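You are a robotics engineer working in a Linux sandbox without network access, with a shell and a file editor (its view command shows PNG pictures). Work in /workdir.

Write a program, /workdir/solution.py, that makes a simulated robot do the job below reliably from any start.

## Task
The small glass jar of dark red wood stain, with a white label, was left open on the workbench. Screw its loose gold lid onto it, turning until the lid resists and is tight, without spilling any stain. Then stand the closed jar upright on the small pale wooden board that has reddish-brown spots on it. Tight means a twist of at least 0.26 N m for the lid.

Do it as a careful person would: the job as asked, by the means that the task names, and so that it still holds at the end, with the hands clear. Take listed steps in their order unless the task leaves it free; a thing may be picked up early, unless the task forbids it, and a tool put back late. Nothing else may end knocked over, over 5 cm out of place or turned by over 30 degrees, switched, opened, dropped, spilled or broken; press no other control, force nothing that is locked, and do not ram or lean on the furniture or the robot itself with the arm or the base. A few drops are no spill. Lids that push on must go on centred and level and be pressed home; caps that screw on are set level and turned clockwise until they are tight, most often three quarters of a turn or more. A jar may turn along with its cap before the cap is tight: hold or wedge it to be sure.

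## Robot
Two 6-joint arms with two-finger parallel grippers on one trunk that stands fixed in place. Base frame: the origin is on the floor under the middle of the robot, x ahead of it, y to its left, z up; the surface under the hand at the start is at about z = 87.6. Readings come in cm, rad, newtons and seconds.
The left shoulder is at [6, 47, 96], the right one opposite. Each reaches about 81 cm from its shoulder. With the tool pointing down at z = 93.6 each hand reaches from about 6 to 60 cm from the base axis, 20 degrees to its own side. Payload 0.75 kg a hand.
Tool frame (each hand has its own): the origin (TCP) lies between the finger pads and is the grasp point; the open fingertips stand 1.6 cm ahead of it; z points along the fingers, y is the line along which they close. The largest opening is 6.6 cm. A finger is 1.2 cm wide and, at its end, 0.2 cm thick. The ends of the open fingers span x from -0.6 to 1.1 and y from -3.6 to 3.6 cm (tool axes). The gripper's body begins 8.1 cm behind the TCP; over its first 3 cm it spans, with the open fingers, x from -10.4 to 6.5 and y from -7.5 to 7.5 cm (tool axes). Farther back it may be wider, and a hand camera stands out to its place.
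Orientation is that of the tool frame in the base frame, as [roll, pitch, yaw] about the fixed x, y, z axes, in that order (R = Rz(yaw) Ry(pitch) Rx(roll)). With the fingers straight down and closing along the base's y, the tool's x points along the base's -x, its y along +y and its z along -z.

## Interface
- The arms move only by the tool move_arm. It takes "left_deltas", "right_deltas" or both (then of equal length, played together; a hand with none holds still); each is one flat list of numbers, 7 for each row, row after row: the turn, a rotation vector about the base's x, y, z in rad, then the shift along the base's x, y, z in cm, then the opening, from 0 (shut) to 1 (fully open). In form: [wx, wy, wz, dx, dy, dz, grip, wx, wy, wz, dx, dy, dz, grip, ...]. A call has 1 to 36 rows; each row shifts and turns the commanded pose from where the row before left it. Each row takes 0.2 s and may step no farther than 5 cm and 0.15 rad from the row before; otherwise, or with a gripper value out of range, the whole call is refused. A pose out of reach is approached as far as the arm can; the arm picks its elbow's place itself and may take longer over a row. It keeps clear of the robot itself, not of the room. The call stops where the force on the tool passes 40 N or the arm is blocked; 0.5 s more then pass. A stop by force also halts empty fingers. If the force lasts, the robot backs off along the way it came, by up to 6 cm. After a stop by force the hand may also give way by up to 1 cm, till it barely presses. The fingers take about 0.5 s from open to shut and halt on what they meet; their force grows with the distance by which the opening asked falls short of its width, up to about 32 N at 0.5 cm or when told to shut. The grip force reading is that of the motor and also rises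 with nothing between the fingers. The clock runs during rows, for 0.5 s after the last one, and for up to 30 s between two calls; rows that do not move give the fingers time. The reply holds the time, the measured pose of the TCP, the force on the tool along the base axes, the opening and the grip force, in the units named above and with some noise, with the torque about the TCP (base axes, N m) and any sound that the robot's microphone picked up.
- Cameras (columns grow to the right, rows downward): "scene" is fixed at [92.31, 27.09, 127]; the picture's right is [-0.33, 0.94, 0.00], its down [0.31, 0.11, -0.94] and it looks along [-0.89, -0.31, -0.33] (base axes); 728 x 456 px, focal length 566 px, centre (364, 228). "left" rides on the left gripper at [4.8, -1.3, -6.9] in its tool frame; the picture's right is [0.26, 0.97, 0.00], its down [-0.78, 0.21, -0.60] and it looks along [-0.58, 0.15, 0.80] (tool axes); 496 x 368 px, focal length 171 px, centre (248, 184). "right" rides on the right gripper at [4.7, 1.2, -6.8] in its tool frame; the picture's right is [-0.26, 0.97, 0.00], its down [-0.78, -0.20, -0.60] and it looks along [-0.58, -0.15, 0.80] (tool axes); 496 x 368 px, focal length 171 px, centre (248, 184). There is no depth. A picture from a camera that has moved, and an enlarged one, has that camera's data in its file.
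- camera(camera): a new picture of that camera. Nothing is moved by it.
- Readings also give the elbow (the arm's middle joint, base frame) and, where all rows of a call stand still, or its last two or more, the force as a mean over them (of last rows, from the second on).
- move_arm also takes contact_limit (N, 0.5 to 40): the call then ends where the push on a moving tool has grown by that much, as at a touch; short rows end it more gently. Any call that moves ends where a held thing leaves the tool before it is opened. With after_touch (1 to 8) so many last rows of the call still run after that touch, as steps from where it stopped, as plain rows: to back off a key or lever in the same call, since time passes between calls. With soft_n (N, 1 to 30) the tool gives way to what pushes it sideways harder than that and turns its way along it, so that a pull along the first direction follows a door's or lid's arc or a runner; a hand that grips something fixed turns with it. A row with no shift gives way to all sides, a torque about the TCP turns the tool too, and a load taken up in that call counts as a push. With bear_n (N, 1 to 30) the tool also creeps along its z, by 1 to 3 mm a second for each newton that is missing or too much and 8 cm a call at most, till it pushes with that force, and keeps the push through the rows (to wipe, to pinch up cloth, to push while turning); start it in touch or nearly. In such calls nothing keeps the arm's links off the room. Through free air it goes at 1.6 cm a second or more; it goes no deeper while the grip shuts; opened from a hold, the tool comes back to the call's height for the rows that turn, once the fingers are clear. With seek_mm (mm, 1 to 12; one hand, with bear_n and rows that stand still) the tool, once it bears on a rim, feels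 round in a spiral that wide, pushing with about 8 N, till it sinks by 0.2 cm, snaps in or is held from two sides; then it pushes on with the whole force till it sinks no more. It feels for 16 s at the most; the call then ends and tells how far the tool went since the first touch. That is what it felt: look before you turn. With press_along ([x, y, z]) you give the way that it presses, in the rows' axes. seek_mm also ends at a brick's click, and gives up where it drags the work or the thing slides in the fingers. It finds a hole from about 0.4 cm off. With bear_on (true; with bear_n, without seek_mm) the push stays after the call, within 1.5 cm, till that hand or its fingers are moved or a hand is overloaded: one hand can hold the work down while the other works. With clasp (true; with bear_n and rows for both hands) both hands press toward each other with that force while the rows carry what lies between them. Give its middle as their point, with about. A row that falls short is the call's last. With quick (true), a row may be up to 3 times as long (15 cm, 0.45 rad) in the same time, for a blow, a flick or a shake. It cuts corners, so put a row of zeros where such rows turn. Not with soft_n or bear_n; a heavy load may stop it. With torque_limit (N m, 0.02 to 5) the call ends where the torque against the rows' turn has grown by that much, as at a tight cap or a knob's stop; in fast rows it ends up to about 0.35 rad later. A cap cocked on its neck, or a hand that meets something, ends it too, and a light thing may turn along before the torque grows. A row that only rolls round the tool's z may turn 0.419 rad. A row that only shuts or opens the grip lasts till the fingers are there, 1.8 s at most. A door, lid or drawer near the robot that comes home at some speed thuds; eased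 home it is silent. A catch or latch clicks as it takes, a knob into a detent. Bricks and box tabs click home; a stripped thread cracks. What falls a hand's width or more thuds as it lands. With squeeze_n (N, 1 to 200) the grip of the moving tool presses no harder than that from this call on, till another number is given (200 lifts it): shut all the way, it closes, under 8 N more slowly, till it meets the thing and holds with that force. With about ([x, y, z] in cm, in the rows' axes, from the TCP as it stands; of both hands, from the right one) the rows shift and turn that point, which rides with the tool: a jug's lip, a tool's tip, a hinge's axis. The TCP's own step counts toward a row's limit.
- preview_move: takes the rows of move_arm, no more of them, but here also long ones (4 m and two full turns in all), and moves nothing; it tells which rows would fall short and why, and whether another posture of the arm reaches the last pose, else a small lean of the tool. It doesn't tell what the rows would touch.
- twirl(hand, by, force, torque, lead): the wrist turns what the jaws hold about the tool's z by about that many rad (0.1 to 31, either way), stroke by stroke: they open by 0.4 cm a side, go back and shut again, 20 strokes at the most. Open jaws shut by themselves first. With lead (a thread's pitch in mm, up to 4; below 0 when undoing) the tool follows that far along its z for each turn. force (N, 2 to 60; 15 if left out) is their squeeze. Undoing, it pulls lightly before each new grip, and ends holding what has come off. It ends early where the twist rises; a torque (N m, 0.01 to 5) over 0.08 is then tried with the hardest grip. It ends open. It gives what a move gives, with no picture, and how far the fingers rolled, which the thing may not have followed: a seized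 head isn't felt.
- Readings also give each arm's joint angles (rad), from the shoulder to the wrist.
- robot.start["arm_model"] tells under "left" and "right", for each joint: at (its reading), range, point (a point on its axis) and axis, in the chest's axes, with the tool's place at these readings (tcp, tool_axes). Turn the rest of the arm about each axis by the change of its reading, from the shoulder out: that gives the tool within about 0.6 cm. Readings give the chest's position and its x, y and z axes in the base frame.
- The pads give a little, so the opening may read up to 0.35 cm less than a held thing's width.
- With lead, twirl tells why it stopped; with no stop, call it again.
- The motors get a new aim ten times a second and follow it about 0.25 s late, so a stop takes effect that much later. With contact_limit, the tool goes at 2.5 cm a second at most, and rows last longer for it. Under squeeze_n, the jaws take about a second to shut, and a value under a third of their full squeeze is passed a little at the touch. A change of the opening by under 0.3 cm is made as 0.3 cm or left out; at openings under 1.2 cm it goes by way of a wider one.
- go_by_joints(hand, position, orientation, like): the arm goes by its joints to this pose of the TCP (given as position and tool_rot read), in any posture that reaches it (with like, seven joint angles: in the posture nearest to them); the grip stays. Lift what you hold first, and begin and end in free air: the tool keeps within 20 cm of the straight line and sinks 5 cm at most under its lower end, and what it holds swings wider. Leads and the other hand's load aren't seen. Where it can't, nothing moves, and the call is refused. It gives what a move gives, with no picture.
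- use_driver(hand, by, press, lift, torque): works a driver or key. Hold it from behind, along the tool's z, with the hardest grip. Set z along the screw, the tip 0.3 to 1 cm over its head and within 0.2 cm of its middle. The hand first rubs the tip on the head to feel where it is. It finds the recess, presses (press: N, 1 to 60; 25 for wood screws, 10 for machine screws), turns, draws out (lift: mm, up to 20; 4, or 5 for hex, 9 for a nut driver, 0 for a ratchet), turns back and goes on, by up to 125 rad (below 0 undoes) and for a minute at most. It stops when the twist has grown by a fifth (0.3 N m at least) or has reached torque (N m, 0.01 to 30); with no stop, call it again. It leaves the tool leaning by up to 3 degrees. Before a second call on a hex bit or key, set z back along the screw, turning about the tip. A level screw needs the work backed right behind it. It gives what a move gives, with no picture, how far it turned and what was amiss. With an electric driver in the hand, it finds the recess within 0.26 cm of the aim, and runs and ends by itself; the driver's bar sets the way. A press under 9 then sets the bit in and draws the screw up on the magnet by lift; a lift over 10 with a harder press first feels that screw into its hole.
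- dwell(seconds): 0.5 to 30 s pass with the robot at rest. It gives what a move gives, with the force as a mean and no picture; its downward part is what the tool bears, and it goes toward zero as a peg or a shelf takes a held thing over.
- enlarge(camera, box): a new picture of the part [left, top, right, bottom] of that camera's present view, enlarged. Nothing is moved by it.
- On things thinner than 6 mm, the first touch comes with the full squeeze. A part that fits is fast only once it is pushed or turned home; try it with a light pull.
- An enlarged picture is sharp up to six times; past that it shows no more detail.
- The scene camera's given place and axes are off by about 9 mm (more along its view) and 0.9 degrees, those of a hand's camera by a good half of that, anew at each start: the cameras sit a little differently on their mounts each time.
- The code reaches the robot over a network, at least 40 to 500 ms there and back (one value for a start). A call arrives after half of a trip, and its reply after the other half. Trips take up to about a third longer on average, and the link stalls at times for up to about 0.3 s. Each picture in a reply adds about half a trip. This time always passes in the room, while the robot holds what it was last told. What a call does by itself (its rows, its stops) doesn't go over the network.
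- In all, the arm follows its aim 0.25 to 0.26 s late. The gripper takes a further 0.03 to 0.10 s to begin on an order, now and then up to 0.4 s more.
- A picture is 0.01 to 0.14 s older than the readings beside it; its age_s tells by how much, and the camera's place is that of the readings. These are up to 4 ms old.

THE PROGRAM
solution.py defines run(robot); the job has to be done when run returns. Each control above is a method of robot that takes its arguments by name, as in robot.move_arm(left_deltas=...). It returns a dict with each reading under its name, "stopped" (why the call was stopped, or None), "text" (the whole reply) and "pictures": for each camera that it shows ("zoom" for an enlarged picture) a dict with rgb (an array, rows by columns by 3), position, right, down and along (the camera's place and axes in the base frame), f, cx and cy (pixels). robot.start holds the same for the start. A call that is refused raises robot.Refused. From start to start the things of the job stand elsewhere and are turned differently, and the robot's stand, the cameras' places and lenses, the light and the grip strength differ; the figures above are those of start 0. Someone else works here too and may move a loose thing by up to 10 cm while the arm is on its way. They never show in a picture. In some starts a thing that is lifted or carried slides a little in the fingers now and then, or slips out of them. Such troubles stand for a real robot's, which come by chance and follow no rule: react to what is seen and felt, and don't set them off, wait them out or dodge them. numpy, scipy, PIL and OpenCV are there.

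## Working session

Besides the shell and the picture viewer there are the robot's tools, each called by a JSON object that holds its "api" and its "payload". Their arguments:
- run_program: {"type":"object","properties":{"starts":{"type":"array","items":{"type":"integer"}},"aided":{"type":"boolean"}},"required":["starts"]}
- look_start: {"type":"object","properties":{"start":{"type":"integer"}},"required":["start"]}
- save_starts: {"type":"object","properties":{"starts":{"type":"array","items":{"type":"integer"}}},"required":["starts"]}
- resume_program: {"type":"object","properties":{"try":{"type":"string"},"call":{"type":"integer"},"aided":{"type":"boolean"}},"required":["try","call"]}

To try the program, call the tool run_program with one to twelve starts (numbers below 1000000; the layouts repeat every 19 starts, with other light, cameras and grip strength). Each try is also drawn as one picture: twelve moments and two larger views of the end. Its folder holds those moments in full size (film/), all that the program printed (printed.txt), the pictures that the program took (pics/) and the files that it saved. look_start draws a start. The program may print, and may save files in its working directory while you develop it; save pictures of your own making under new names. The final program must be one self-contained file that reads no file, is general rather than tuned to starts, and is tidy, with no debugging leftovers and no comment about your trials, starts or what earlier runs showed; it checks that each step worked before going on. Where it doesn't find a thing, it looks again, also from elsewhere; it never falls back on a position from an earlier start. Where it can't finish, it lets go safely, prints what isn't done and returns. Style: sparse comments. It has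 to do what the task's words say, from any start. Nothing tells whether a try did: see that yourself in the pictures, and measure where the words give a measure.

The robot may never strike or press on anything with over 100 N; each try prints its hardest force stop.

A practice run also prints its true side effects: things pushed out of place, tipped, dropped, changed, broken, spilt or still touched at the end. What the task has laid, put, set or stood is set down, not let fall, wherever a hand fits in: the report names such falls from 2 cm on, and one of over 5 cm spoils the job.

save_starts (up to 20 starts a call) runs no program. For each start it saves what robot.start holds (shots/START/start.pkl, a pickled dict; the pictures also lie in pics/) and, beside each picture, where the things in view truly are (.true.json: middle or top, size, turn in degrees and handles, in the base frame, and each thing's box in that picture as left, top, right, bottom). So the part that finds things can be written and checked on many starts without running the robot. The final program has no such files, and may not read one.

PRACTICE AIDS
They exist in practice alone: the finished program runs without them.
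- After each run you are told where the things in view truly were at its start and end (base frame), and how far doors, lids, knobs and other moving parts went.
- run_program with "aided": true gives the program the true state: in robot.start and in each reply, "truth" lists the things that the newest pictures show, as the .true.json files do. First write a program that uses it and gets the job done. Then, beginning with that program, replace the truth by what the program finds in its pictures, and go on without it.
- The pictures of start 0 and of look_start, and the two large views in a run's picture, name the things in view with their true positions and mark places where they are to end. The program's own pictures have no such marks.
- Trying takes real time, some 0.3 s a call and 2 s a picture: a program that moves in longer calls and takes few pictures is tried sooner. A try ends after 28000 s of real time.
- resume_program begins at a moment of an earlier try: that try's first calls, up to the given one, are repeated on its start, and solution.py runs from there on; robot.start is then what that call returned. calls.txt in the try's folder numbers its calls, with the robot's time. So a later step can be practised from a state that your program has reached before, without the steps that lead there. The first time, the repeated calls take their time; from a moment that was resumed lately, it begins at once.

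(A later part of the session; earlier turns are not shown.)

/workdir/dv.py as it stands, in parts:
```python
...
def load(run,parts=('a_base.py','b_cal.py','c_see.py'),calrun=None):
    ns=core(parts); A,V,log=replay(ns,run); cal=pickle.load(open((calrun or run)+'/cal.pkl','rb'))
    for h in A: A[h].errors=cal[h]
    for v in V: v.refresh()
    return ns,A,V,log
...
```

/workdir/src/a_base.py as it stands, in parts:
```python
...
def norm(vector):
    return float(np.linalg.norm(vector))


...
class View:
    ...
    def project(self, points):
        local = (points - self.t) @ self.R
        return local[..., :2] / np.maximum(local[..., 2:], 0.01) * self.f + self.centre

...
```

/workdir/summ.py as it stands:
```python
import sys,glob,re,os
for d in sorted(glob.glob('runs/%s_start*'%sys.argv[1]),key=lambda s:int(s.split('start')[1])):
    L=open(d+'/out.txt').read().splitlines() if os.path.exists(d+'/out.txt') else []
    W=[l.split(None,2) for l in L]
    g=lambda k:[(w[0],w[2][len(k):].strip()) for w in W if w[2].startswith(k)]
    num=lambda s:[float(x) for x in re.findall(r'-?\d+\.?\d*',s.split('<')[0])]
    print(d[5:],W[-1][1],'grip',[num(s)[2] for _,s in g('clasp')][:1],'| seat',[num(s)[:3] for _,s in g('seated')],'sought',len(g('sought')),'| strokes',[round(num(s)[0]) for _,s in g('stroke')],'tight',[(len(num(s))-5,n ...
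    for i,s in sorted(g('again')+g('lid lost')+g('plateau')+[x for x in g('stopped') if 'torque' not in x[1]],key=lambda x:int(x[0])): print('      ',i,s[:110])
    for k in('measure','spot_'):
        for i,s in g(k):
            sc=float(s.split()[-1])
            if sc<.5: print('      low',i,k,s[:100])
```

{"api": "run_program", "payload": {"starts": [1017,1018,1019,1020,1021,1022,1023,1024,1025]}}

```text
start 1017: the program ran to its end; ended at 224 s after 127 calls; force stops 0; side effects: none; picture: runs/019_start1017/film.png
truly, at the start (base frame, cm): stain jar middle [40.2, -5.4, 92.0], turned -33.0 degrees; maple blank middle [40.9, 12.1, 88.6], turned 160.0 degrees; lid middle [34.0, -15.0, 88.3], turned -90.0 degrees; felt rubbing block middle [52.0, -21.0, 89.1], turned -10.0 degrees; guitar neck middle [58.0, 19.3, 89.1], turned 90.0 degrees
truly, at the end (base frame, cm): stain jar middle [40.7, 12.3, 94.0], turned -23.0 degrees; maple blank middle [40.9, 12.1, 88.6], turned 160.0 degrees; lid middle [40.7, 12.3, 98.0], turned 98.0 degrees; felt rubbing block middle [52.0, -21.0, 89.1], turned -10.0 degrees; sixth tuning key middle [52.7, 39.8, 88.6], turned to -0.0 degrees (shut 0.0, open 360.0); fifth tuning key middle [52.7, 43.4, 88.6], turned to -0.0 degrees (shut 0.0, open 360.0); truss rod wrench middle [61.3, -39.6, 88.5], turned 177.0 degrees; fourth tuning key middle [52.7, 47.0, 88.6], turned to -0.0 degrees (shut 0.0, open 360.0); guitar neck middle [58.0, 19.3, 89.1], turned 90.0 degrees
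truly, parts that move: sixth tuning key turns from 0 (shut) to 360 (open) degrees: -0 at the start, -0 to -0 on the way, -0 at the end; fifth tuning key turns from 0 (shut) to 360 (open) degrees: -0 at the start, -0 to -0 on the way, -0 at the end; fourth tuning key turns from 0 (shut) to 360 (open) degrees: -0 at the start, -0 to -0 on the way, -0 at the end; capo jaw turns from 10 (shut) to -8 (open) degrees: -0 at the start, -0 to -0 on the way, -0 at the end; first tuning key turns from 0 (shut) to 360 (open) degrees: 0 at the start, 0 to 0 on the way, 0 at the end; heat dial turns from -120 (shut) to 120 (open) degrees: -120 at the start, -120 to -120 on the way, -120 at the end; second tuning key turns from 0 (shut) to 360 (open) degrees: 0 at the start, 0 to 0 on the way, 0 at the end

start 1018: the program ran to its end; ended at 315 s after 141 calls; force stops 0; side effects: none; picture: runs/019_start1018/film.png
truly, at the start (base frame, cm): stain jar middle [25.4, -10.8, 92.0], turned -61.0 degrees; maple blank middle [43.2, 6.3, 88.6], turned 111.0 degrees; lid middle [34.0, -15.0, 88.3], turned -90.0 degrees; fourth tuning key middle [52.7, 47.0, 88.6], turned to -0.0 degrees (shut 0.0, open 360.0); fifth tuning key middle [52.7, 43.4, 88.6], turned to -0.0 degrees (shut 0.0, open 360.0); sixth tuning key middle [52.7, 39.8, 88.6], turned to -0.0 degrees (shut 0.0, open 360.0); oiling tin middle [54.0, 60.0, 88.2], turned -90.0 degrees; felt rubbing block middle [52.0, -21.0, 89.1], turned -10.0 degrees; third tuning key middle [63.3, 47.0, 88.6], turned to 0.0 degrees (shut 0.0, open 360.0); second tuning key middle [63.3, 43.4, 88.6], turned to 0.0 degrees (shut 0.0, open 360.0); first tuning key middle [63.3, 39.8, 88.6], turned to 0.0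 degrees (shut 0.0, open 360.0); control plate middle [66.0, 35.0, 87.7], turned -86.0 degrees; pickup cover middle [71.0, 47.0, 88.5], turned -86.0 degrees; tremolo block middle [72.0, 37.0, 89.4], turned -86.0 degrees; fretting test block middle [68.0, 65.0, 88.8], turned -90.0 degrees; guitar neck middle [58.0, 19.3, 89.1], turned 90.0 degrees
truly, at the end (base frame, cm): stain jar middle [44.1, 5.8, 94.0], turned -32.0 degrees; maple blank middle [43.2, 6.3, 88.6], turned 111.0 degrees; lid middle [44.1, 5.8, 98.0], turned 65.0 degrees; felt rubbing block middle [52.0, -21.0, 89.1], turned -10.0 degrees; sixth tuning key middle [52.7, 39.8, 88.6], turned to -0.0 degrees (shut 0.0, open 360.0); fifth tuning key middle [52.7, 43.4, 88.6], turned to -0.0 degrees (shut 0.0, open 360.0); truss rod wrench middle [61.3, -39.6, 88.5], turned 177.0 degrees; fourth tuning key middle [52.7, 47.0, 88.6], turned to -0.0 degrees (shut 0.0, open 360.0); guitar neck middle [58.0, 19.3, 89.1], turned 90.0 degrees
truly, parts that move: fourth tuning key turns from 0 (shut) to 360 (open) degrees: -0 at the start, -0 to -0 on the way, -0 at the end; fifth tuning key turns from 0 (shut) to 360 (open) degrees: -0 at the start, -0 to -0 on the way, -0 at the end; sixth tuning key turns from 0 (shut) to 360 (open) degrees: -0 at the start, -0 to -0 on the way, -0 at the end; third tuning key turns from 0 (shut) to 360 (open) degrees: 0 at the start, 0 to 0 on the way, 0 at the end; second tuning key turns from 0 (shut) to 360 (open) degrees: 0 at the start, 0 to 0 on the way, 0 at the end; first tuning key turns from 0 (shut) to 360 (open) degrees: 0 at the start, 0 to 0 on the way, 0 at the end; capo jaw turns from 10 (shut) to -8 (open) degrees: -0 at the start, -0 to -0 on the way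, -0 at the end

start 1019: the program ran to its end; ended at 222 s after 130 calls; force stops 0; side effects: none; picture: runs/019_start1019/film.png
truly, at the start (base frame, cm): stain jar middle [26.5, 1.4, 92.0], turned 155.0 degrees; maple blank middle [37.3, 26.4, 88.6], turned -10.0 degrees; lid middle [34.0, -15.0, 88.3], turned -90.0 degrees; felt rubbing block middle [52.0, -21.0, 89.1], turned -10.0 degrees; guitar neck middle [58.0, 19.3, 89.1], turned 90.0 degrees; fifth tuning key middle [52.7, 43.4, 88.6], turned to -0.0 degrees (shut 0.0, open 360.0)
truly, at the end (base frame, cm): stain jar middle [37.3, 26.4, 94.0], turned -172.0 degrees; maple blank middle [37.3, 26.4, 88.6], turned -10.0 degrees; lid middle [37.3, 26.4, 98.0], turned 98.0 degrees; felt rubbing block middle [52.0, -21.0, 89.1], turned -10.0 degrees; sixth tuning key middle [52.7, 39.8, 88.6], turned to -0.0 degrees (shut 0.0, open 360.0); fifth tuning key middle [52.7, 43.4, 88.6], turned to -0.0 degrees (shut 0.0, open 360.0); fourth tuning key middle [52.7, 47.0, 88.6], turned to -0.0 degrees (shut 0.0, open 360.0); truss rod wrench middle [61.3, -39.6, 88.5], turned 177.0 degrees; guitar neck middle [58.0, 19.3, 89.1], turned 90.0 degrees
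truly, parts that move: fifth tuning key turns from 0 (shut) to 360 (open) degrees: -0 at the start, -0 to -0 on the way, -0 at the end; capo jaw turns from 10 (shut) to -8 (open) degrees: -0 at the start, -0 to -0 on the way, -0 at the end; sixth tuning key turns from 0 (shut) to 360 (open) degrees: -0 at the start, -0 to -0 on the way, -0 at the end; first tuning key turns from 0 (shut) to 360 (open) degrees: 0 at the start, 0 to 0 on the way, 0 at the end; second tuning key turns from 0 (shut) to 360 (open) degrees: 0 at the start, 0 to 0 on the way, 0 at the end; fourth tuning key turns from 0 (shut) to 360 (open) degrees: -0 at the start, -0 to -0 on the way, -0 at the end; third tuning key turns from 0 (shut) to 360 (open) degrees: 0 at the start, 0 to 0 on the way, 0 at the end

start 1020: the program ran to its end; ended at 250 s after 143 calls; force stops 0; side effects: none; picture: runs/019_start1020/film.png
truly, at the start (base frame, cm): stain jar middle [46.3, 2.3, 92.0], turned 7.0 degrees; maple blank middle [44.7, 31.5, 88.6], turned -32.0 degrees; lid middle [39.0, -10.0, 88.3], turned -90.0 degrees; felt rubbing block middle [57.0, -16.0, 89.1], turned -10.0 degrees; guitar neck middle [63.0, 24.3, 89.1], turned 90.0 degrees
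truly, at the end (base frame, cm): stain jar middle [45.1, 31.5, 94.0], turned 33.0 degrees; maple blank middle [44.7, 31.5, 88.6], turned -32.0 degrees; lid middle [45.1, 31.5, 98.0], turned 97.0 degrees; felt rubbing block middle [57.0, -16.0, 89.1], turned -10.0 degrees
truly, parts that move: sixth tuning key turns from 0 (shut) to 360 (open) degrees: -0 at the start, -0 to -0 on the way, -0 at the end; fifth tuning key turns from 0 (shut) to 360 (open) degrees: -0 at the start, -0 to -0 on the way, -0 at the end; fourth tuning key turns from 0 (shut) to 360 (open) degrees: -0 at the start, -0 to -0 on the way, -0 at the end; capo jaw turns from 10 (shut) to -8 (open) degrees: -0 at the start, -0 to -0 on the way, -0 at the end; heat dial turns from -120 (shut) to 120 (open) degrees: -120 at the start, -120 to -120 on the way, -120 at the end; soldering station switch turns from -14 (shut) to 14 (open) degrees: -14 at the start, -14 to -14 on the way, -14 at the end; first tuning key turns from 0 (shut) to 360 (open) degrees: 0 at the start, 0 to 0 on the way, 0 at the end; second tuning key turns from 0 (shut) to 360 (open) degrees: 0 at the start, 0 to 0 on the way, 0 at the end

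start 1021: the program ran to its end; ended at 282 s after 150 calls; force stops 0; side effects: none; picture: runs/019_start1021/film.png
truly, at the start (base frame, cm): stain jar middle [48.9, -3.7, 92.0], turned -115.0 degrees; maple blank middle [35.8, 19.1, 88.6], turned -174.0 degrees; lid middle [39.0, -20.0, 88.3], turned -90.0 degrees; felt rubbing block middle [57.0, -26.0, 89.1], turned -10.0 degrees; guitar neck middle [63.0, 14.3, 89.1], turned 90.0 degrees
truly, at the end (base frame, cm): stain jar middle [35.9, 19.1, 94.0], turned -109.0 degrees; maple blank middle [35.8, 19.1, 88.6], turned -174.0 degrees; lid middle [35.9, 19.1, 98.0], turned 36.0 degrees; felt rubbing block middle [57.0, -26.0, 89.1], turned -10.0 degrees; sixth tuning key middle [57.7, 34.8, 88.6], turned to -0.0 degrees (shut 0.0, open 360.0); fifth tuning key middle [57.7, 38.4, 88.6], turned to -0.0 degrees (shut 0.0, open 360.0); fourth tuning key middle [57.7, 42.0, 88.6], turned to -0.0 degrees (shut 0.0, open 360.0)
truly, parts that move: sixth tuning key turns from 0 (shut) to 360 (open) degrees: -0 at the start, -0 to -0 on the way, -0 at the end; fifth tuning key turns from 0 (shut) to 360 (open) degrees: -0 at the start, -0 to -0 on the way, -0 at the end; fourth tuning key turns from 0 (shut) to 360 (open) degrees: -0 at the start, -0 to -0 on the way, -0 at the end; heat dial turns from -120 (shut) to 120 (open) degrees: -120 at the start, -120 to -120 on the way, -120 at the end; soldering station switch turns from -14 (shut) to 14 (open) degrees: -14 at the start, -14 to -14 on the way, -14 at the end; glue pot switch turns from -14 (shut) to 14 (open) degrees: -14 at the start, -14 to -14 on the way, -14 at the end; first tuning key turns from 0 (shut) to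 360 (open) degrees: 0 at the start, 0 to 0 on the way, 0 at the end; capo jaw turns from 10 (shut) to -8 (open) degrees: -0 at the start, -0 to -0 on the way, -0 at the end

start 1022: the program ran to its end; ended at 298 s after 152 calls; force stops 0; side effects: none; picture: runs/019_start1022/film.png
truly, at the start (base frame, cm): stain jar middle [33.1, -2.4, 92.0], turned -15.0 degrees; maple blank middle [48.5, 22.0, 88.6], turned -92.0 degrees; lid middle [39.0, -20.0, 88.3], turned -90.0 degrees; felt rubbing block middle [57.0, -26.0, 89.1], turned -10.0 degrees; guitar neck middle [63.0, 14.3, 89.1], turned 90.0 degrees
truly, at the end (base frame, cm): stain jar middle [47.9, 21.8, 94.0], turned -1.0 degrees; maple blank middle [48.5, 22.0, 88.6], turned -92.0 degrees; lid middle [47.9, 21.8, 98.0], turned 108.0 degrees; felt rubbing block middle [57.0, -26.0, 89.1], turned -10.0 degrees; sixth tuning key middle [57.7, 34.8, 88.6], turned to -0.0 degrees (shut 0.0, open 360.0); fifth tuning key middle [57.7, 38.4, 88.6], turned to -0.0 degrees (shut 0.0, open 360.0)
truly, parts that move: sixth tuning key turns from 0 (shut) to 360 (open) degrees: -0 at the start, -0 to -0 on the way, -0 at the end; fifth tuning key turns from 0 (shut) to 360 (open) degrees: -0 at the start, -0 to -0 on the way, -0 at the end; fourth tuning key turns from 0 (shut) to 360 (open) degrees: -0 at the start, -0 to -0 on the way, -0 at the end; first tuning key turns from 0 (shut) to 360 (open) degrees: 0 at the start, 0 to 0 on the way, 0 at the end; second tuning key turns from 0 (shut) to 360 (open) degrees: 0 at the start, 0 to 0 on the way, 0 at the end; third tuning key turns from 0 (shut) to 360 (open) degrees: 0 at the start, 0 to 0 on the way, 0 at the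 end

start 1023: the program ran to its end; ended at 233 s after 136 calls; force stops 0; side effects: none; picture: runs/019_start1023/film.png
truly, at the start (base frame, cm): stain jar middle [40.1, -2.4, 92.0], turned 41.0 degrees; maple blank middle [42.7, 22.5, 88.6], turned 122.0 degrees; lid middle [34.0, -15.0, 88.3], turned -90.0 degrees; felt rubbing block middle [52.0, -21.0, 89.1], turned -10.0 degrees; guitar neck middle [58.0, 19.3, 89.1], turned 90.0 degrees
truly, at the end (base frame, cm): stain jar middle [42.6, 22.3, 94.0], turned 67.0 degrees; maple blank middle [42.7, 22.5, 88.6], turned 122.0 degrees; lid middle [42.6, 22.3, 98.0], turned 146.0 degrees; felt rubbing block middle [52.0, -21.0, 89.1], turned -10.0 degrees; sixth tuning key middle [52.7, 39.8, 88.6], turned to -0.0 degrees (shut 0.0, open 360.0); fifth tuning key middle [52.7, 43.4, 88.6], turned to -0.0 degrees (shut 0.0, open 360.0); fourth tuning key middle [52.7, 47.0, 88.6], turned to -0.0 degrees (shut 0.0, open 360.0); truss rod wrench middle [61.3, -39.6, 88.5], turned 177.0 degrees; guitar neck middle [58.0, 19.3, 89.1], turned 90.0 degrees
truly, parts that move: capo jaw turns from 10 (shut) to -8 (open) degrees: -0 at the start, -0 to -0 on the way, -0 at the end; sixth tuning key turns from 0 (shut) to 360 (open) degrees: -0 at the start, -0 to -0 on the way, -0 at the end; fifth tuning key turns from 0 (shut) to 360 (open) degrees: -0 at the start, -0 to -0 on the way, -0 at the end; first tuning key turns from 0 (shut) to 360 (open) degrees: 0 at the start, 0 to 0 on the way, 0 at the end; heat dial turns from -120 (shut) to 120 (open) degrees: -120 at the start, -120 to -120 on the way, -120 at the end; fourth tuning key turns from 0 (shut) to 360 (open) degrees: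 -0 at the start, -0 to -0 on the way, -0 at the end; second tuning key turns from 0 (shut) to 360 (open) degrees: 0 at the start, 0 to 0 on the way, 0 at the end; third tuning key turns from 0 (shut) to 360 (open) degrees: 0 at the start, 0 to 0 on the way, 0 at the end

start 1024: the program ran to its end; ended at 219 s after 126 calls; force stops 0; side effects: none; picture: runs/019_start1024/film.png
truly, at the start (base frame, cm): stain jar middle [34.8, -6.7, 92.0], turned 56.0 degrees; maple blank middle [32.2, 10.7, 88.6], turned 49.0 degrees; lid middle [39.0, -15.0, 88.3], turned -90.0 degrees; felt rubbing block middle [57.0, -21.0, 89.1], turned -10.0 degrees; guitar neck middle [63.0, 19.3, 89.1], turned 90.0 degrees
truly, at the end (base frame, cm): stain jar middle [31.8, 10.7, 94.0], turned 56.0 degrees; maple blank middle [32.2, 10.7, 88.6], turned 49.0 degrees; lid middle [31.8, 10.7, 98.0], turned 74.0 degrees; felt rubbing block middle [57.0, -21.0, 89.1], turned -10.0 degrees; sixth tuning key middle [57.7, 39.8, 88.6], turned to -0.0 degrees (shut 0.0, open 360.0)
truly, parts that move: capo jaw turns from 10 (shut) to -8 (open) degrees: -0 at the start, -0 to -0 on the way, -0 at the end; sixth tuning key turns from 0 (shut) to 360 (open) degrees: -0 at the start, -0 to -0 on the way, -0 at the end; fifth tuning key turns from 0 (shut) to 360 (open) degrees: -0 at the start, -0 to -0 on the way, -0 at the end; fourth tuning key turns from 0 (shut) to 360 (open) degrees: -0 at the start, -0 to -0 on the way, -0 at the end

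start 1025: the program ran to its end; ended at 274 s after 161 calls; force stops 0; side effects: none; picture: runs/019_start1025/film.png
truly, at the start (base frame, cm): stain jar middle [43.2, 9.0, 92.0], turned 134.0 degrees; maple blank middle [35.5, 20.5, 88.6], turned 93.0 degrees; lid middle [34.0, -10.0, 88.3], turned -90.0 degrees; felt rubbing block middle [52.0, -16.0, 89.1], turned -10.0 degrees; guitar neck middle [58.0, 24.3, 89.1], turned 90.0 degrees
truly, at the end (base frame, cm): stain jar middle [35.8, 20.5, 94.0], turned 123.0 degrees; maple blank middle [35.5, 20.5, 88.6], turned 93.0 degrees; lid middle [35.8, 20.5, 98.0], turned 67.0 degrees; felt rubbing block middle [52.0, -16.0, 89.1], turned -10.0 degrees; sixth tuning key middle [52.7, 44.8, 88.6], turned to -0.0 degrees (shut 0.0, open 360.0); truss rod wrench middle [61.3, -34.6, 88.5], turned 177.0 degrees; guitar neck middle [58.0, 24.3, 89.1], turned 90.0 degrees; fifth tuning key middle [52.7, 48.4, 88.6], turned to -0.0 degrees (shut 0.0, open 360.0); capo jaw middle [62.5, -38.7, 88.5], turned to -0.0 degrees (shut 10.0, open -8.0); capo middle [62.4, -39.3, 88.5], turned -90.0 degrees; fourth tuning key middle [52.7, 52.0, 88.6], turned to -0.0 degrees (shut 0.0, open 360.0); vape pen middle [66.2, -37.0, 93.1], turned -85.0 degrees
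truly, parts that move: capo jaw turns from 10 (shut) to -8 (open) degrees: -0 at the start, -0 to -0 on the way, -0 at the end; heat dial turns from -120 (shut) to 120 (open) degrees: -120 at the start, -120 to -120 on the way, -120 at the end; glue pot switch turns from -14 (shut) to 14 (open) degrees: -14 at the start, -14 to -14 on the way, -14 at the end; sixth tuning key turns from 0 (shut) to 360 (open) degrees: -0 at the start, -0 to -0 on the way, -0 at the end; fifth tuning key turns from 0 (shut) to 360 (open) degrees: -0 at the start, -0 to -0 on the way, -0 at the end; first tuning key turns from 0 (shut) to 360 (open) degrees: 0 at the start, 0 to 0 on the way, 0 at the end; fourth tuning key turns from 0 (shut) to 360 (open) degrees: -0 at the start, -0 to -0 on the way, -0 at the end; second tuning key turns from 0 (shut) to 360 (open) degrees: 0 at the start, 0 to 0 on the way, 0 at the end
```

```bash
cd /workdir && python3 summ.py 019; python3 - <<'EOF'
import glob,re,numpy as np
for d in sorted(glob.glob('/workdir/runs/019*')):
    S={'left':[],'right':[]}
    for l in open(d+'/out.txt'):
        if '   go' in l:
            h=l.split()[3]; v=[float(x) for x in re.findall(r'-?\d+\.?\d*',l.split(h)[1])]
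            S[h].append(v[-6:])
    print(d[-4:],*[(h,np.abs(np.array(S[h])).max(0)) for h in S])
EOF
```

```text
019_start1017 t217 grip [23.7] | seat [[0.07, 0.0, -0.02]] sought 0 | strokes [89, 90, 89, 10] tight [(3, [0.43, 0.44])] | final ['[-0.15  0.25] -3.27'] 
019_start1018 t307 grip [33.2] | seat [[-0.0, 0.04, -0.04]] sought 0 | strokes [90, 90, 89] tight [(5, [0.41, 0.49])] | final ['[ 0.87 -0.29] -2.93'] 
       102 left stopped in row 6 (left hand): the held thing left the tool; the commanded pose is now the measured one
       106 the jar slipped in the hand
019_start1019 t215 grip [31.4] | seat [[-0.06, 0.01, 0.02]] sought 0 | strokes [90, 89, 89, 3] tight [(3, [0.47, 0.46])] | final ['[0.04 0.16] -3.49'] 
019_start1020 t242 grip [30.1] | seat [[-0.03, -0.0, 0.12]] sought 0 | strokes [90, 89, 79] tight [(4, [0.41, 0.47])] | final ['[0.54 0.16] -3.11'] 
      low 22 spot_ jar [46.2  2.8] 0.43
      low 34 spot_ board [46.2 26. ] 160 0.14
019_start1021 t274 grip [32.8] | seat [[-0.02, 0.01, -0.01]] sought 0 | strokes [89, 89, 89, 77] tight [(5, [0.47, 0.5])] | final ['[0.02 0.15] -3.47'] 
      low 24 measure left rim [48.82 -2.36  8.8 ] [-0.18  0.24  0.  ] 0.37
      low 22 spot_ jar [49.  -2.6] 0.47
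      low 37 spot_ board [39.4 23.4] 65 0.18
      low 39 spot_ board [42.4 24.6] 0 0.32
019_start1022 t290 grip [21.8] | seat [[0.08, 0.06, -0.02]] sought 0 | strokes [90, 90, 89] tight [(7, [0.47, 0.51])] | final ['[-0.3  -0.07] -3.43'] 
       39 left stopped in row 4 (left hand): the held thing left the tool; the commanded pose is now the measured one
       44 the jar slipped in the hand
019_start1023 t226 grip [29.4] | seat [[0.1, 0.04, 0.05]] sought 0 | strokes [89, 89, 75] tight [(4, [0.46, 0.44])] | final ['[-0.16 -0.  ] -3.41'] 
019_start1024 t211 grip [30.1] | seat [[0.01, 0.09, 0.19]] sought 0 | strokes [90, 90, 89, 4] tight [(6, [0.43, 0.45])] | final ['[-0.35  0.19] -3.42'] 
019_start1025 t266 grip [25.1] | seat [[0.0, -0.03, 0.01]] sought 0 | strokes [90, 90, 89, 4] tight [(3, [0.42, 0.46])] | final ['[0.32 0.12] -3.41'] 
       122 left stopped in row 6 (left hand): the held thing left the tool; the commanded pose is now the measured one
       126 the jar slipped in the hand
      low 22 spot_ jar [43.2  9. ] 0.44
1017 ('left', array([ 4., 26., 10., 15.,  7., 10.])) ('right', array([ 4., 11., 12.,  5., 14., 33.]))
1018 ('left', array([ 5., 16., 12., 17., 11., 17.])) ('right', array([11., 16., 21., 24., 25., 27.]))
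1019 ('left', array([ 7., 20.,  8., 15., 11., 11.])) ('right', array([ 4.,  0., 10.,  6.,  7., 30.]))
1020 ('left', array([ 8., 30., 18., 23., 11., 20.])) ('right', array([13.,  3., 34., 28., 35., 43.]))
1021 ('left', array([ 3., 33., 14., 29., 11., 36.])) ('right', array([10., 11., 38., 27., 38., 40.]))
1022 ('left', array([ 5., 25., 14., 17., 13., 13.])) ('right', array([11., 21., 39., 26., 43., 21.]))
1023 ('left', array([ 4., 30., 11., 27.,  7., 21.])) ('right', array([12., 17., 22., 25., 28., 38.]))
1024 ('left', array([ 6., 12., 15., 18., 10., 12.])) ('right', array([ 5., 10., 19.,  6., 11., 28.]))
1025 ('left', array([ 5., 25., 10., 16.,  6., 13.])) ('right', array([ 2., 16., 20.,  7.,  9., 29.]))
```

```bash
cd /workdir && cut -c1-190 runs/019_start1021/out.txt | sed -n 1,200p
```

```text
22 t30 spot_jar [49.  -2.6] 0.47
22 t30 spot_lid [ 39.4 -19. ] 0.75
22 t30 spot_board [36.4 20. ] 95 0.92
24 t62 measure left rim [48.82 -2.36  8.8 ] [-0.18  0.24  0.  ] 0.37
25 t62 spot_jar [49.4 -2.6] 0.80
27 t64 measure left rim [49.67 -2.72  8.8 ] [ 0.27 -0.12  0.  ] 0.87
28 t66    go left [-0.2   0.25 -2.71] [ 2.06  1.96 -0.24] [ -2 -14   4 -11 -11   0]
29 t68    go left [ 0.01 -0.1  -0.34] [-0.07  0.12 -0.35] [ -1 -17  -1  -7   0  -6]
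30 t68 measure left rim [49.94 -2.78  8.8 ] [ 0.27 -0.06  0.  ] 0.65
31 t70    go left [ 0.16 -0.09  0.5 ] [-0.44 -0.48 -0.16] [  1 -15   5  -2   4  -7]
32 t72    go left [-0.01 -0.08  0.34] [-0.24 -0.05 -0.  ] [  1 -15  11  -8   2  -1]
33 t73    go left [-0.05  0.04  0.07] [0.14 0.   0.03] [  0 -15  10 -10  -1   3]
34 t74    go left [0.01 0.02 0.06] [0.04 0.18 0.21] [  0 -15  14 -22  -5  12]
35 t76 clasp 5.24 5.87 32.80 
37 t79 spot_board [39.4 23.4] 65 0.18
39 t85 spot_board [42.4 24.6] 0 0.32
41 t92 spot_board [36.4 20.2] 95 1.08
44 t101    go left [-0.07  0.07 -1.29] [ 0.95  0.47 -0.03] [  0 -32   8 -14  -5   5]
45 t103    go left [-0.07  0.06 -0.35] [ 0.22  0.12 -0.1 ] [  0 -33   0  -8  -2  -2]
46 t103 carry [49.68 -2.69] 1.30 5.29 5.87 
47 t105    go left [ 0.   -0.03 -0.96] [0.56 0.64 0.02] [  0 -33   4 -16  -2   1]
48 t106    go left [0.01 0.01 0.12] [-0.02 -0.07  0.05] [  0 -32   5 -17  -3   3]
49 t106 carry [43.94 -6.05] 1.30 5.24 5.87 
50 t109    go left [-0.05  0.08 -0.22] [ 0.37 -0.05  0.02] [ -1 -32   5 -14  -3   3]
51 t109 carry [38.2 -9.4] 1.30 5.29 5.87 
53 t112 lowered 0.80 [ 0.07 -0.02 -0.05] 
55 t116    go left [-0.08 -0.18  1.29] [-1.17 -0.21 -0.48] [  0 -11   5 -10   5   0]
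56 t117    go left [-0.02 -0.03 -0.2 ] [ 0.2  -0.18 -0.05] [  0 -16   5  -6   3  -1]
57 t119 clasp 5.01 5.85 32.70 
58 t120 lowered 0.30 [ 0.03 -0.09  0.01] 
60 t123 measure right lid [ 39.49 -19.05   1.5 ] [ 0.09 -0.05  0.  ] 1.00
61 t125    go right [ 0.15  0.18 -0.26] [-0.11  0.41 -0.4 ] [-2  5 -1  1 -5  1]
62 t125 measure right lid [ 39.46 -19.1    1.5 ] [-0.03 -0.05  0.  ] 1.00
64 t128    go right [ 0.08 -0.03 -0.21] [-0.09 -0.05 -0.19] [-1  1  6  4 -7 -5]
65 t130    go right [ 0.03 -0.05 -0.17] [ 0.05  0.21 -0.07] [ 2 -3  6  1 -4 -2]
66 t132 picked 4.93 33.50
69 t136 measure right rim [38.12 -9.37  8.91] [-0.14  0.06  0.11] 0.95
70 t138    go right [-0.13  0.01 -0.28] [-0.47 -0.05 -0.03] [ 2 -5 -5  3  3 -5]
71 t138 measure right lid [37.85 -9.42 12.64] [-0.14 -0.05  0.31] 0.88
75 t146 seated [-0.02  0.01 -0.01] [0.26 0.59]  
77 t149    go right [ 0.11 -0.09 -0.45] [-0.28  0.35  0.15] [-2 -4  1  6  0 -3]
78 t150    go right [ 0.01 -0.01 -0.35] [-0.25  0.24  0.16] [ -2 -10  -1   6   2   0]
79 t152    go right [ 0.02  0.02 -0.03] [ 0.01 -0.08 -0.29] [ -2 -11  -1   6   4  -6]
82 t159 stroke 89.40 0.07 [-0.1   0.33]  
84 t164    go right [0.03 0.03 0.07] [ 0.06 -0.19 -0.13] [ -2 -11  -1   6   4  -7]
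87 t173 stroke 89.33 0.06 [0.17 0.26]  
89 t178    go right [-0.03 -0.02  0.13] [ 0.17 -0.15 -0.14] [ -2 -11  -1   6   5  -8]
92 t186 stroke 89.08 0.07 [0.12 0.45]  
94 t191    go right [ 0.07 -0.03  0.09] [-0.08  0.06 -0.02] [ -2 -11  -1   6   5  -8]
97 t200 stopped right stopped in row 16 (right hand): the torque grew by the amount asked; the commanded pose is now the measured on
97 t200 stroke 77.49 -0.32 [-0.24 -0.15]  
98 t200 measure right lid [38.07 -9.42  9.23] [-0.05 -0.04 -0.22] 0.97
100 t205    go right [-0.2   0.16  0.83] [0.87 1.32 1.88] [  3 -11  16 -20 -25  25]
101 t206    go right [0.32 0.05 0.75] [ 0.57 -0.28  0.55] [  8 -11  38 -23 -38  40]
102 t207    go right [ 0.   -0.11 -0.2 ] [-0.05 -0.05 -0.05] [  9 -11  28 -22 -30  40]
103 t208    go right [-0.05  0.05  0.11] [ 0.34  0.08 -0.02] [ 10 -11  27 -27 -28  40]
110 t216 tight 0.50 [0.   0.3  0.35 0.39 0.47 0.5 ] [7.2 8.2 4.5]  
115 t224 spot_board [36.4 20. ] 95 1.07
117 t233    go left [0.15 0.07 1.44] [-0.93 -0.96  0.07] [ 1  5  3  8 -1 -6]
118 t235    go left [0.09 0.01 0.9 ] [-0.63 -0.22  0.19] [ 1 18  6  1 -4  0]
119 t236    go left [-0.07  0.06 -0.2 ] [-0.06  0.2   0.05] [ 1 18  0  5 -2 -9]
120 t238 clasp 4.98 5.87 33.10 
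122 t240    go left [-0.04 -0.03 -0.89] [ 1.14  0.39 -0.  ] [  1   2   8 -11  -7  11]
123 t241    go left [-0.01 -0.06 -0.6 ] [0.35 0.36 0.17] [  1 -10  14 -18  -9  13]
124 t242    go left [-0.1  -0.02 -0.02] [-0.29 -0.05 -0.38] [ 1 -6  4 -4  0 -2]
125 t242 carry [38.25 -9.47] 1.30 4.98 5.85 
126 t244    go left [-0.04 -0.1   0.48] [-0.16 -0.29  0.02] [ -2  -1  10 -10  -5   7]
127 t244 carry [37.89 -3.75] 1.30 4.98 5.85 
128 t246    go left [-0.14  0.13  0.47] [-0.23 -0.06 -0.17] [ -3  13   3 -13  -3  13]
129 t246 carry [37.53  1.97] 1.30 4.98 5.85 
130 t248    go left [0.02 0.06 0.34] [-0.35  0.06 -0.18] [  0  23   0 -14   4  15]
131 t248 carry [37.17  7.69] 1.30 4.98 5.85 
132 t250    go left [ 0.07 -0.11 -0.07] [ 0.09 -0.    0.28] [  0  23   0 -15   4  15]
133 t250 carry [37.17  7.69] 3.50 4.98 5.85 
134 t252    go left [ 0.09 -0.2   0.54] [-0.12 -0.21 -0.08] [  0  23   9 -29   4  36]
135 t253    go left [0.03 0.02 0.36] [-0.61 -0.36  0.09] [  0  30   8 -22   4  26]
136 t253 carry [36.77 14.03] 3.50 4.98 5.85 
137 t255    go left [ 0.05 -0.12  0.31] [-0.13 -0.29  0.04] [  0  30  12 -23   4  32]
138 t255 carry [36.4 20. ] 3.50 4.98 5.85 
140 t257 spot_board [36.4 20. ] 95 0.80
141 t264 lowered 0.30 [-0.04  0.24 -0.02] 
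146 t270 measure left lid [36.42 20.15 11.15] [0.   0.04 0.  ] 0.93
149 t274 spot_board [36.4 20. ] 95 0.75
149 t274 final [0.02 0.15] -3.47
```

```bash
cd /workdir && cat > t_m5.py <<'EOF'
from dv import *
import cv2
ns,A,V,log=load('runs/019_start1021'); ims=[]
a=np.radians(np.arange(0,360,6))
for i,g in((24,[49,-2.6]),(27,[49.4,-2.6]),(30,[49.67,-2.72])):
    v=[v for v in V if v.i==i][0]; im=np.ascontiguousarray(np.clip(v.rgb*1.3,0,255).astype(np.uint8))
    g=ns['at'](g,8.8); c,s=ns['fit_circle'](v,*ns['RIM'],g,1.0 if i<30 else .6,2); print(c,s)
    for q,col in((g,(0,255,255)),(c,(0,255,0))):
        for p in v.project(q+2.24*np.c_[np.cos(a),np.sin(a),0*a]): cv2.circle(im,tuple(p.round().astype(int)),1,col,-1)
    ims.append(cv2.resize(im,(600,445)))
cv2.imwrite('pics/m5.png',np.hstack(ims)[...,::-1])
EOF
OMP_NUM_THREADS=1 python3 t_m5.py
```

```text
[48.82 -2.36 96.4 ] 0.36666666666666664
[49.67 -2.72 96.4 ] 0.8666666666666667
[49.94 -2.78 96.4 ] 0.65
```

View /workdir/pics/m5.png

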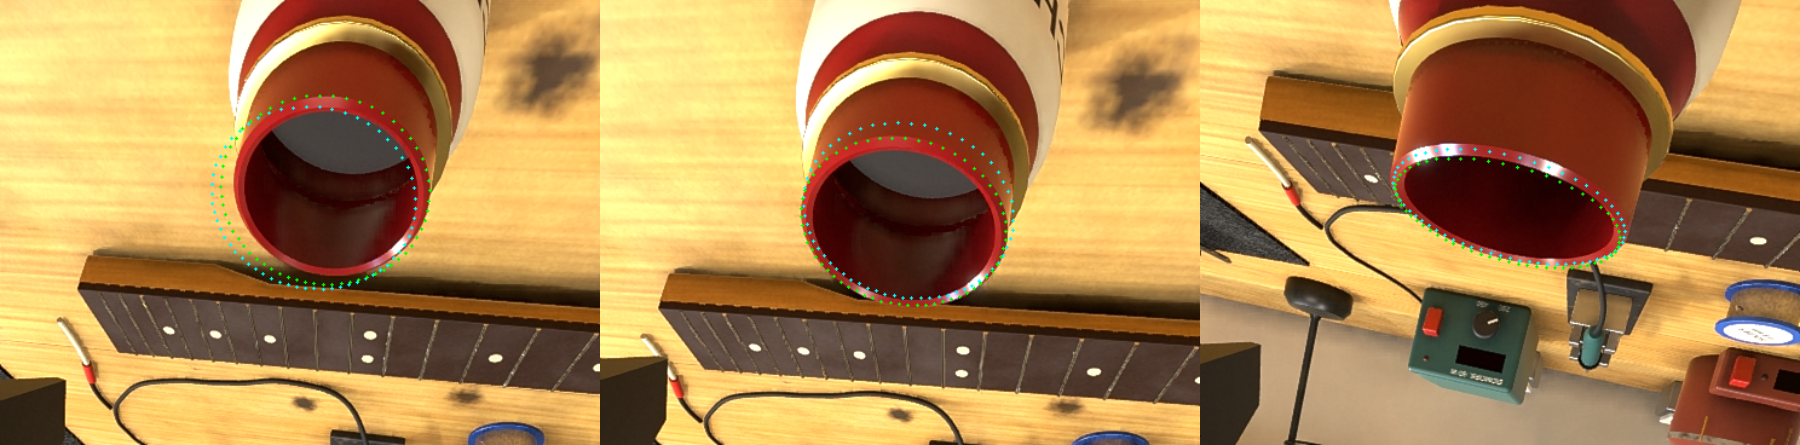

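```bash
cd /workdir && cat > t_m6.py <<'EOF'
from dv import *
import cv2
ns,A,V,log=load('runs/019_start1021')
for i in (24,25,27,30):
    v=[v for v in V if v.i==i][0]; r=log[i][2]; pic=list(r['pictures'].values())[0]
    print(i,v.t,v.q,v.f,v.centre,v.rgb.shape,pic.get('age_s'),log[i][1],[k for k in r if k!='pictures'][:6], pic['position'], v.tool[1], v.mount[1])
    for g in([49,-2.6],[49.7,-2.7],[48.6,-3.0]):
        print('   ',g,[ns['fit_circle'](v,*ns['RIM'],ns['at'](g,8.8),1.0,f) for f in(2,3)])
for i in (22,23,26): print(i,log[i][0],log[i][2].get('left_position'),log[i][2].get('time'),log[i][2].get('stopped'), log[i][2]['text'][:200])
EOF
OMP_NUM_THREADS=1 python3 t_m6.py
```

```text
24 [ 39.98  -0.81 106.15] [ 0.99  0.82  0.51 -0.42  1.37  0.71] 419.5 [218.1 443.6] (368, 496, 3) 0.071 {'camera': 'left', 'box': [159, 3, 361, 153]} ['stopped', 'text', '2.45 times; it has an f, cx and cy of its own'] [ 39.59  -0.77 106.29] [ 47.55  -1.41 103.1 ] [ 4.61 -1.31 -7.14]
    [49, -2.6] [(array([48.82, -2.36, 96.4 ]), np.float64(0.36666666666666664)), (array([49.36, -2.32, 95.67]), np.float64(0.8833333333333333))]
    [49.7, -2.7] [(array([48.81, -2.36, 96.4 ]), np.float64(0.375)), (array([49.36, -2.32, 95.67]), np.float64(0.8833333333333333))]
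    [48.6, -3.0] [(array([48.61, -2.04, 96.4 ]), np.float64(0.4583333333333333)), (array([49.36, -2.32, 95.67]), np.float64(0.8833333333333333))]
25 [ 39.97  -0.8  105.94] [ 0.99  0.82  0.51 -0.42  1.37  0.71] 171.0 [247.5 183.5] (368, 496, 3) 0.072 {'camera': 'left'} ['stopped', 'text', 'taken'] [ 39.56  -0.76 106.08] [ 47.55  -1.41 103.1 ] [ 4.75 -1.32 -6.99]
    [49, -2.6] [(array([48.73, -2.38, 96.4 ]), np.float64(0.3333333333333333)), (array([47.96, -2.47, 97.45]), np.float64(0.4083333333333333))]
    [49.7, -2.7] [(array([49.59, -2.7 , 96.4 ]), np.float64(0.6833333333333333)), (array([49.53, -2.68, 96.48]), np.float64(0.7083333333333334))]
    [48.6, -3.0] [(array([48.73, -2.38, 96.4 ]), np.float64(0.3333333333333333)), (array([47.86, -2.5 , 97.56]), np.float64(0.4083333333333333))]
27 [ 40.37  -0.63 105.5 ] [ 0.97  0.83  0.49 -0.39  1.37  0.7 ] 432.8 [224.7 430.2] (368, 496, 3) 0.089 {'camera': 'left', 'box': [159, 14, 355, 159]} ['stopped', 'text', '2.53 times; it has an f, cx and cy of its own'] [ 39.94  -0.59 105.67] [ 47.89  -1.31 102.6 ] [ 4.79 -1.3  -6.96]
    [49, -2.6] [(array([48.75, -2.43, 96.4 ]), np.float64(0.2833333333333333)), (array([47.79, -2.47, 97.71]), np.float64(0.38333333333333336))]
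    [49.7, -2.7] [(array([49.67, -2.72, 96.4 ]), np.float64(0.8666666666666667)), (array([49.55, -2.68, 96.57]), np.float64(0.875))]
    [48.6, -3.0] [(array([48.75, -2.43, 96.4 ]), np.float64(0.2833333333333333)), (array([47.79, -2.47, 97.71]), np.float64(0.375))]
30 [ 39.27  -0.33 100.48] [ 1.05  0.58  1.24 -1.1   0.81  1.43] 426.2 [216.3 416.5] (368, 496, 3) 0.074 {'camera': 'left', 'box': [161, 17, 360, 164]} ['stopped', 'text', '2.49 times; it has an f, cx and cy of its own'] [ 39.78   0.08 100.21] [ 48.23  -0.47 100.9 ] [ 4.66 -1.31 -6.98]
    [49, -2.6] [(array([49.95, -2.78, 96.4 ]), np.float64(0.65)), (array([49.31, -2.65, 96.57]), np.float64(0.8))]
    [49.7, -2.7] [(array([49.94, -2.78, 96.4 ]), np.float64(0.6416666666666667)), (array([49.31, -2.65, 96.57]), np.float64(0.8))]
    [48.6, -3.0] [(array([49.94, -2.78, 96.4 ]), np.float64(0.65)), (array([49.31, -2.65, 96.57]), np.float64(0.8))]
22 camera None None None taken
23 move_arm [47.55, -1.41, 103.1] 62.4 None time: 62.4
left_position: [47.55, -1.41, 103.1]
left_tool_rot: [3.114, 0.609, 2.871]
left_force: [-2.9, 2.2, 2.4]
left_ft_torque: [0.27, 0.07, 0.16]
left_finger_gap: 6.59
left_finger_force: 0.0
left_j
26 move_arm [47.89, -1.31, 102.6] 64.4 None time: 64.4
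left_position: [47.89, -1.31, 102.6]
left_tool_rot: [3.119, 0.593, 2.868]
left_force: [-5.5, 6.0, 1.4]
left_ft_torque: [0.35, 0.16, 0.24]
left_finger_gap: 6.59
left_finger_force: 0.1
left_j
```

```bash
cd /workdir && cat > t_ring.py <<'EOF'
from dv import *
D=[]
for run in sorted(glob.glob('runs/01[89]*')):
    ns,A,V,log=load(run)
    for v in V:
        m=v.arm.mount; d=v.tool[0]@(v.mount[1]-m[1]); a=np.degrees(np.linalg.norm(ns['rotvec'](v.mount[0]@m[0].T)))
        prev=log[v.i-1]; n=len(prev[1].get(v.name+'_deltas',[]))//7
        step=np.abs(np.reshape(prev[1][v.name+'_deltas'],(-1,7))[0,3:6]).max() if n else 0
        D.append((np.linalg.norm(d),a,run[-4:],v.i,v.name,v.zoom,n,step,d))
print(len(D),np.percentile([d[0] for d in D],[50,75,90,95,99]))
for d in sorted(D,key=lambda d:-d[0])[:40]: print('%.2f %.2f'%d[:2],*d[2:7],'%.1f'%d[7],d[8])
EOF
OMP_NUM_THREADS=1 python3 t_ring.py
```

```text
669 [0.07 0.09 0.11 0.13 0.15]
0.23 0.36 1021 24 left True 9 2.0 [ 0.11 -0.04  0.2 ]
0.17 0.25 1021 30 left True 4 0.7 [ 0.12 -0.03  0.11]
0.16 0.13 1018 125 left False 3 1.3 [ 0.11 -0.04  0.11]
0.15 0.02 1018 121 left False 2 0.9 [ 0.12 -0.05  0.08]
0.15 0.19 1021 129 left False 6 1.1 [ 0.1  -0.06  0.1 ]
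0.15 0.24 1007 170 left False 6 1.1 [ 0.14 -0.05 -0.03]
0.15 0.13 1007 26 left True 4 0.6 [ 0.14 -0.04 -0.01]
0.15 0.22 1007 78 left False 2 1.0 [ 0.14 -0.05 -0.01]
0.15 0.13 1018 26 left True 5 0.2 [ 0.12 -0.08  0.03]
0.15 0.16 1022 137 left False 3 1.2 [ 0.08 -0.03  0.12]
0.14 0.14 1022 35 left False 0 0.0 [ 0.06 -0.06  0.11]
0.14 0.04 1018 129 left False 4 0.9 [0.12 0.04 0.06]
0.14 0.20 1021 46 left False 3 0.6 [ 0.1  -0.03  0.09]
0.14 0.08 1009 38 left False 2 0.9 [ 0.1  -0.05  0.08]
0.14 0.07 1018 92 right True 11 1.0 [ 0.1  -0.09  0.04]
0.14 0.18 1022 125 left False 2 0.9 [ 0.05 -0.05  0.12]
0.14 0.06 1016 41 left False 3 0.6 [ 0.11 -0.05  0.06]
0.14 0.18 1022 38 left False 2 1.0 [ 0.04 -0.06  0.12]
0.13 0.16 1009 44 left False 11 1.3 [ 0.07 -0.09  0.06]
0.13 0.27 1011 130 left False 5 1.8 [ 0.11 -0.    0.08]
0.13 0.12 1018 118 left False 0 0.0 [ 0.11 -0.04  0.06]
0.13 0.12 1021 43 left False 0 0.0 [ 0.08 -0.03  0.1 ]
0.13 0.15 1007 75 left False 0 0.0 [ 0.11 -0.06  0.01]
0.13 0.21 1007 54 left False 0 0.0 [ 0.11 -0.07  0.  ]
0.13 0.06 1013 111 left False 6 1.0 [ 0.07 -0.01  0.11]
0.13 0.13 1018 101 left False 2 0.6 [ 0.11 -0.06  0.03]
0.13 0.15 1009 127 left True 5 0.6 [ 0.08 -0.06  0.08]
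0.13 0.09 1018 98 left False 4 0.0 [ 0.12 -0.03  0.03]
0.13 0.14 1009 115 left False 8 1.0 [ 0.07 -0.05  0.09]
0.13 0.18 1007 36 left False 4 1.1 [ 0.12 -0.04 -0.01]
0.13 0.17 1007 176 left False 3 1.1 [ 0.12 -0.03 -0.  ]
0.13 0.07 1018 123 left False 7 0.8 [ 0.12 -0.02  0.04]
0.13 0.17 1007 57 left False 2 0.7 [ 0.11 -0.06  0.  ]
0.13 0.15 1007 189 right True 2 0.2 [ 0.12 -0.01 -0.03]
0.13 0.08 1013 113 left False 3 1.2 [ 0.02 -0.05  0.12]
0.13 0.15 1014 63 left False 2 1.0 [ 0.12 -0.03 -0.01]
0.13 0.18 1022 140 left False 2 0.8 [0.06 0.   0.11]
0.13 0.16 1007 34 left False 0 0.0 [ 0.12 -0.05 -0.01]
0.12 0.15 1012 43 left False 6 1.1 [ 0.04 -0.08  0.09]
0.12 0.15 1012 24 left True 8 1.8 [ 0.1  -0.05  0.05]
```

```bash
cd /workdir && python3 - <<'EOF'
import glob,re,numpy as np,collections
S=collections.defaultdict(list)
for d in sorted(glob.glob('/workdir/runs/01[789]*')):
    prev=''
    for l in open(d+'/out.txt'):
        if ' measure ' in l:
            w=l.split(); v=[float(x) for x in re.findall(r'-?\d+\.?\d*',l.split(w[4],1)[1])]
            k=(w[3],w[4],'after go' if '   go' in prev else 'first', 'h%.0f'%v[2])
            S[k].append(v[-1])
        prev=l
for k in sorted(S): print(k,len(S[k]),np.sort(S[k])[:10])
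EOF
```

```text
('left', 'lid', 'after go', 'h9') 7 [0.78 0.79 0.81 0.85 0.87 0.89 0.93]
('left', 'lid', 'first', 'h11') 24 [0.57 0.87 0.88 0.88 0.91 0.92 0.92 0.93 0.93 0.93]
('left', 'lid', 'first', 'h9') 8 [0.5  0.94 0.95 0.97 0.97 0.97 0.99 1.  ]
('left', 'rim', 'after go', 'h9') 31 [0.53 0.57 0.6  0.61 0.62 0.63 0.64 0.65 0.65 0.66]
('left', 'rim', 'first', 'h11') 2 [0.   0.01]
('left', 'rim', 'first', 'h9') 34 [0.   0.3  0.37 0.82 0.84 0.87 0.87 0.88 0.88 0.88]
('right', 'lid', 'after go', 'h12') 10 [0.83 0.84 0.86 0.87 0.89 0.9  0.91 0.92 0.93 0.95]
('right', 'lid', 'after go', 'h13') 16 [0.84 0.87 0.88 0.88 0.88 0.88 0.88 0.89 0.89 0.89]
('right', 'lid', 'after go', 'h2') 28 [0.97 0.97 0.98 0.99 0.99 0.99 0.99 1.   1.   1.  ]
('right', 'lid', 'first', 'h2') 30 [0.   0.99 1.   1.   1.   1.   1.   1.   1.   1.  ]
('right', 'lid', 'first', 'h9') 25 [0.74 0.76 0.79 0.8  0.81 0.82 0.86 0.86 0.87 0.87]
('right', 'rim', 'first', 'h9') 26 [0.71 0.73 0.78 0.83 0.84 0.92 0.95 0.95 0.95 0.95]
```

```bash
cd /workdir && grep -n -B3 -A3 -E "measure left lid.* 0\.5[0-9]$" runs/01[789]*/out.txt | grep -v "   go" | cut -c1-200; grep -E "measure left rim.* 0\.30$" runs/01[789]*/out.txt
```

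```text
runs/017_start3/out.txt-64-131 t236 carry [33.88 -0.74] 1.30 7.70 4.88 <jar [34.0, -2.3, 92.1] tilt 3 yaw 124.0>
runs/017_start3/out.txt-65-134 t240 lowered 0.80 [ 0.04 -0.07  0.21] <jar [33.9, -2.4, 92.2] tilt 3 yaw 124.0>
runs/017_start3/out.txt-66-137 t246 again the jar slipped in the hand
runs/017_start3/out.txt:67:140 t251 measure left lid [33.75 -2.54  9.15] [-0.03 -0.4   0.  ] 0.50
runs/017_start3/out.txt-68-141 t251 spot_lid [33.  -2.4] 0.43
runs/017_start3/out.txt-69-143 t253 measure left lid [33.68 -2.57  9.15] [ 0.68 -0.17  0.  ] 0.99
--
runs/018_start1013/out.txt-63-115 t201 carry [45.8 24.6] 3.50 5.50 5.77 
runs/018_start1013/out.txt-64-117 t202 spot_board [46.  24.6] 120 0.77
runs/018_start1013/out.txt-65-119 t209 lowered 0.80 [0.22 0.05 0.26] 
runs/018_start1013/out.txt:66:124 t215 measure left lid [46.33 24.56 11.15] [ 0.18 -0.06  0.  ] 0.57
runs/018_start1013/out.txt-67-127 t219 spot_board [45.8 24.8] 120 0.78
runs/018_start1013/out.txt-68-127 t219 final [ 0.53 -0.24] -3.16
runs/018_start1014/out.txt:44 t84 measure left rim [37.24 -4.15  8.8 ] [-0.02  1.1   0.  ] 0.30
```

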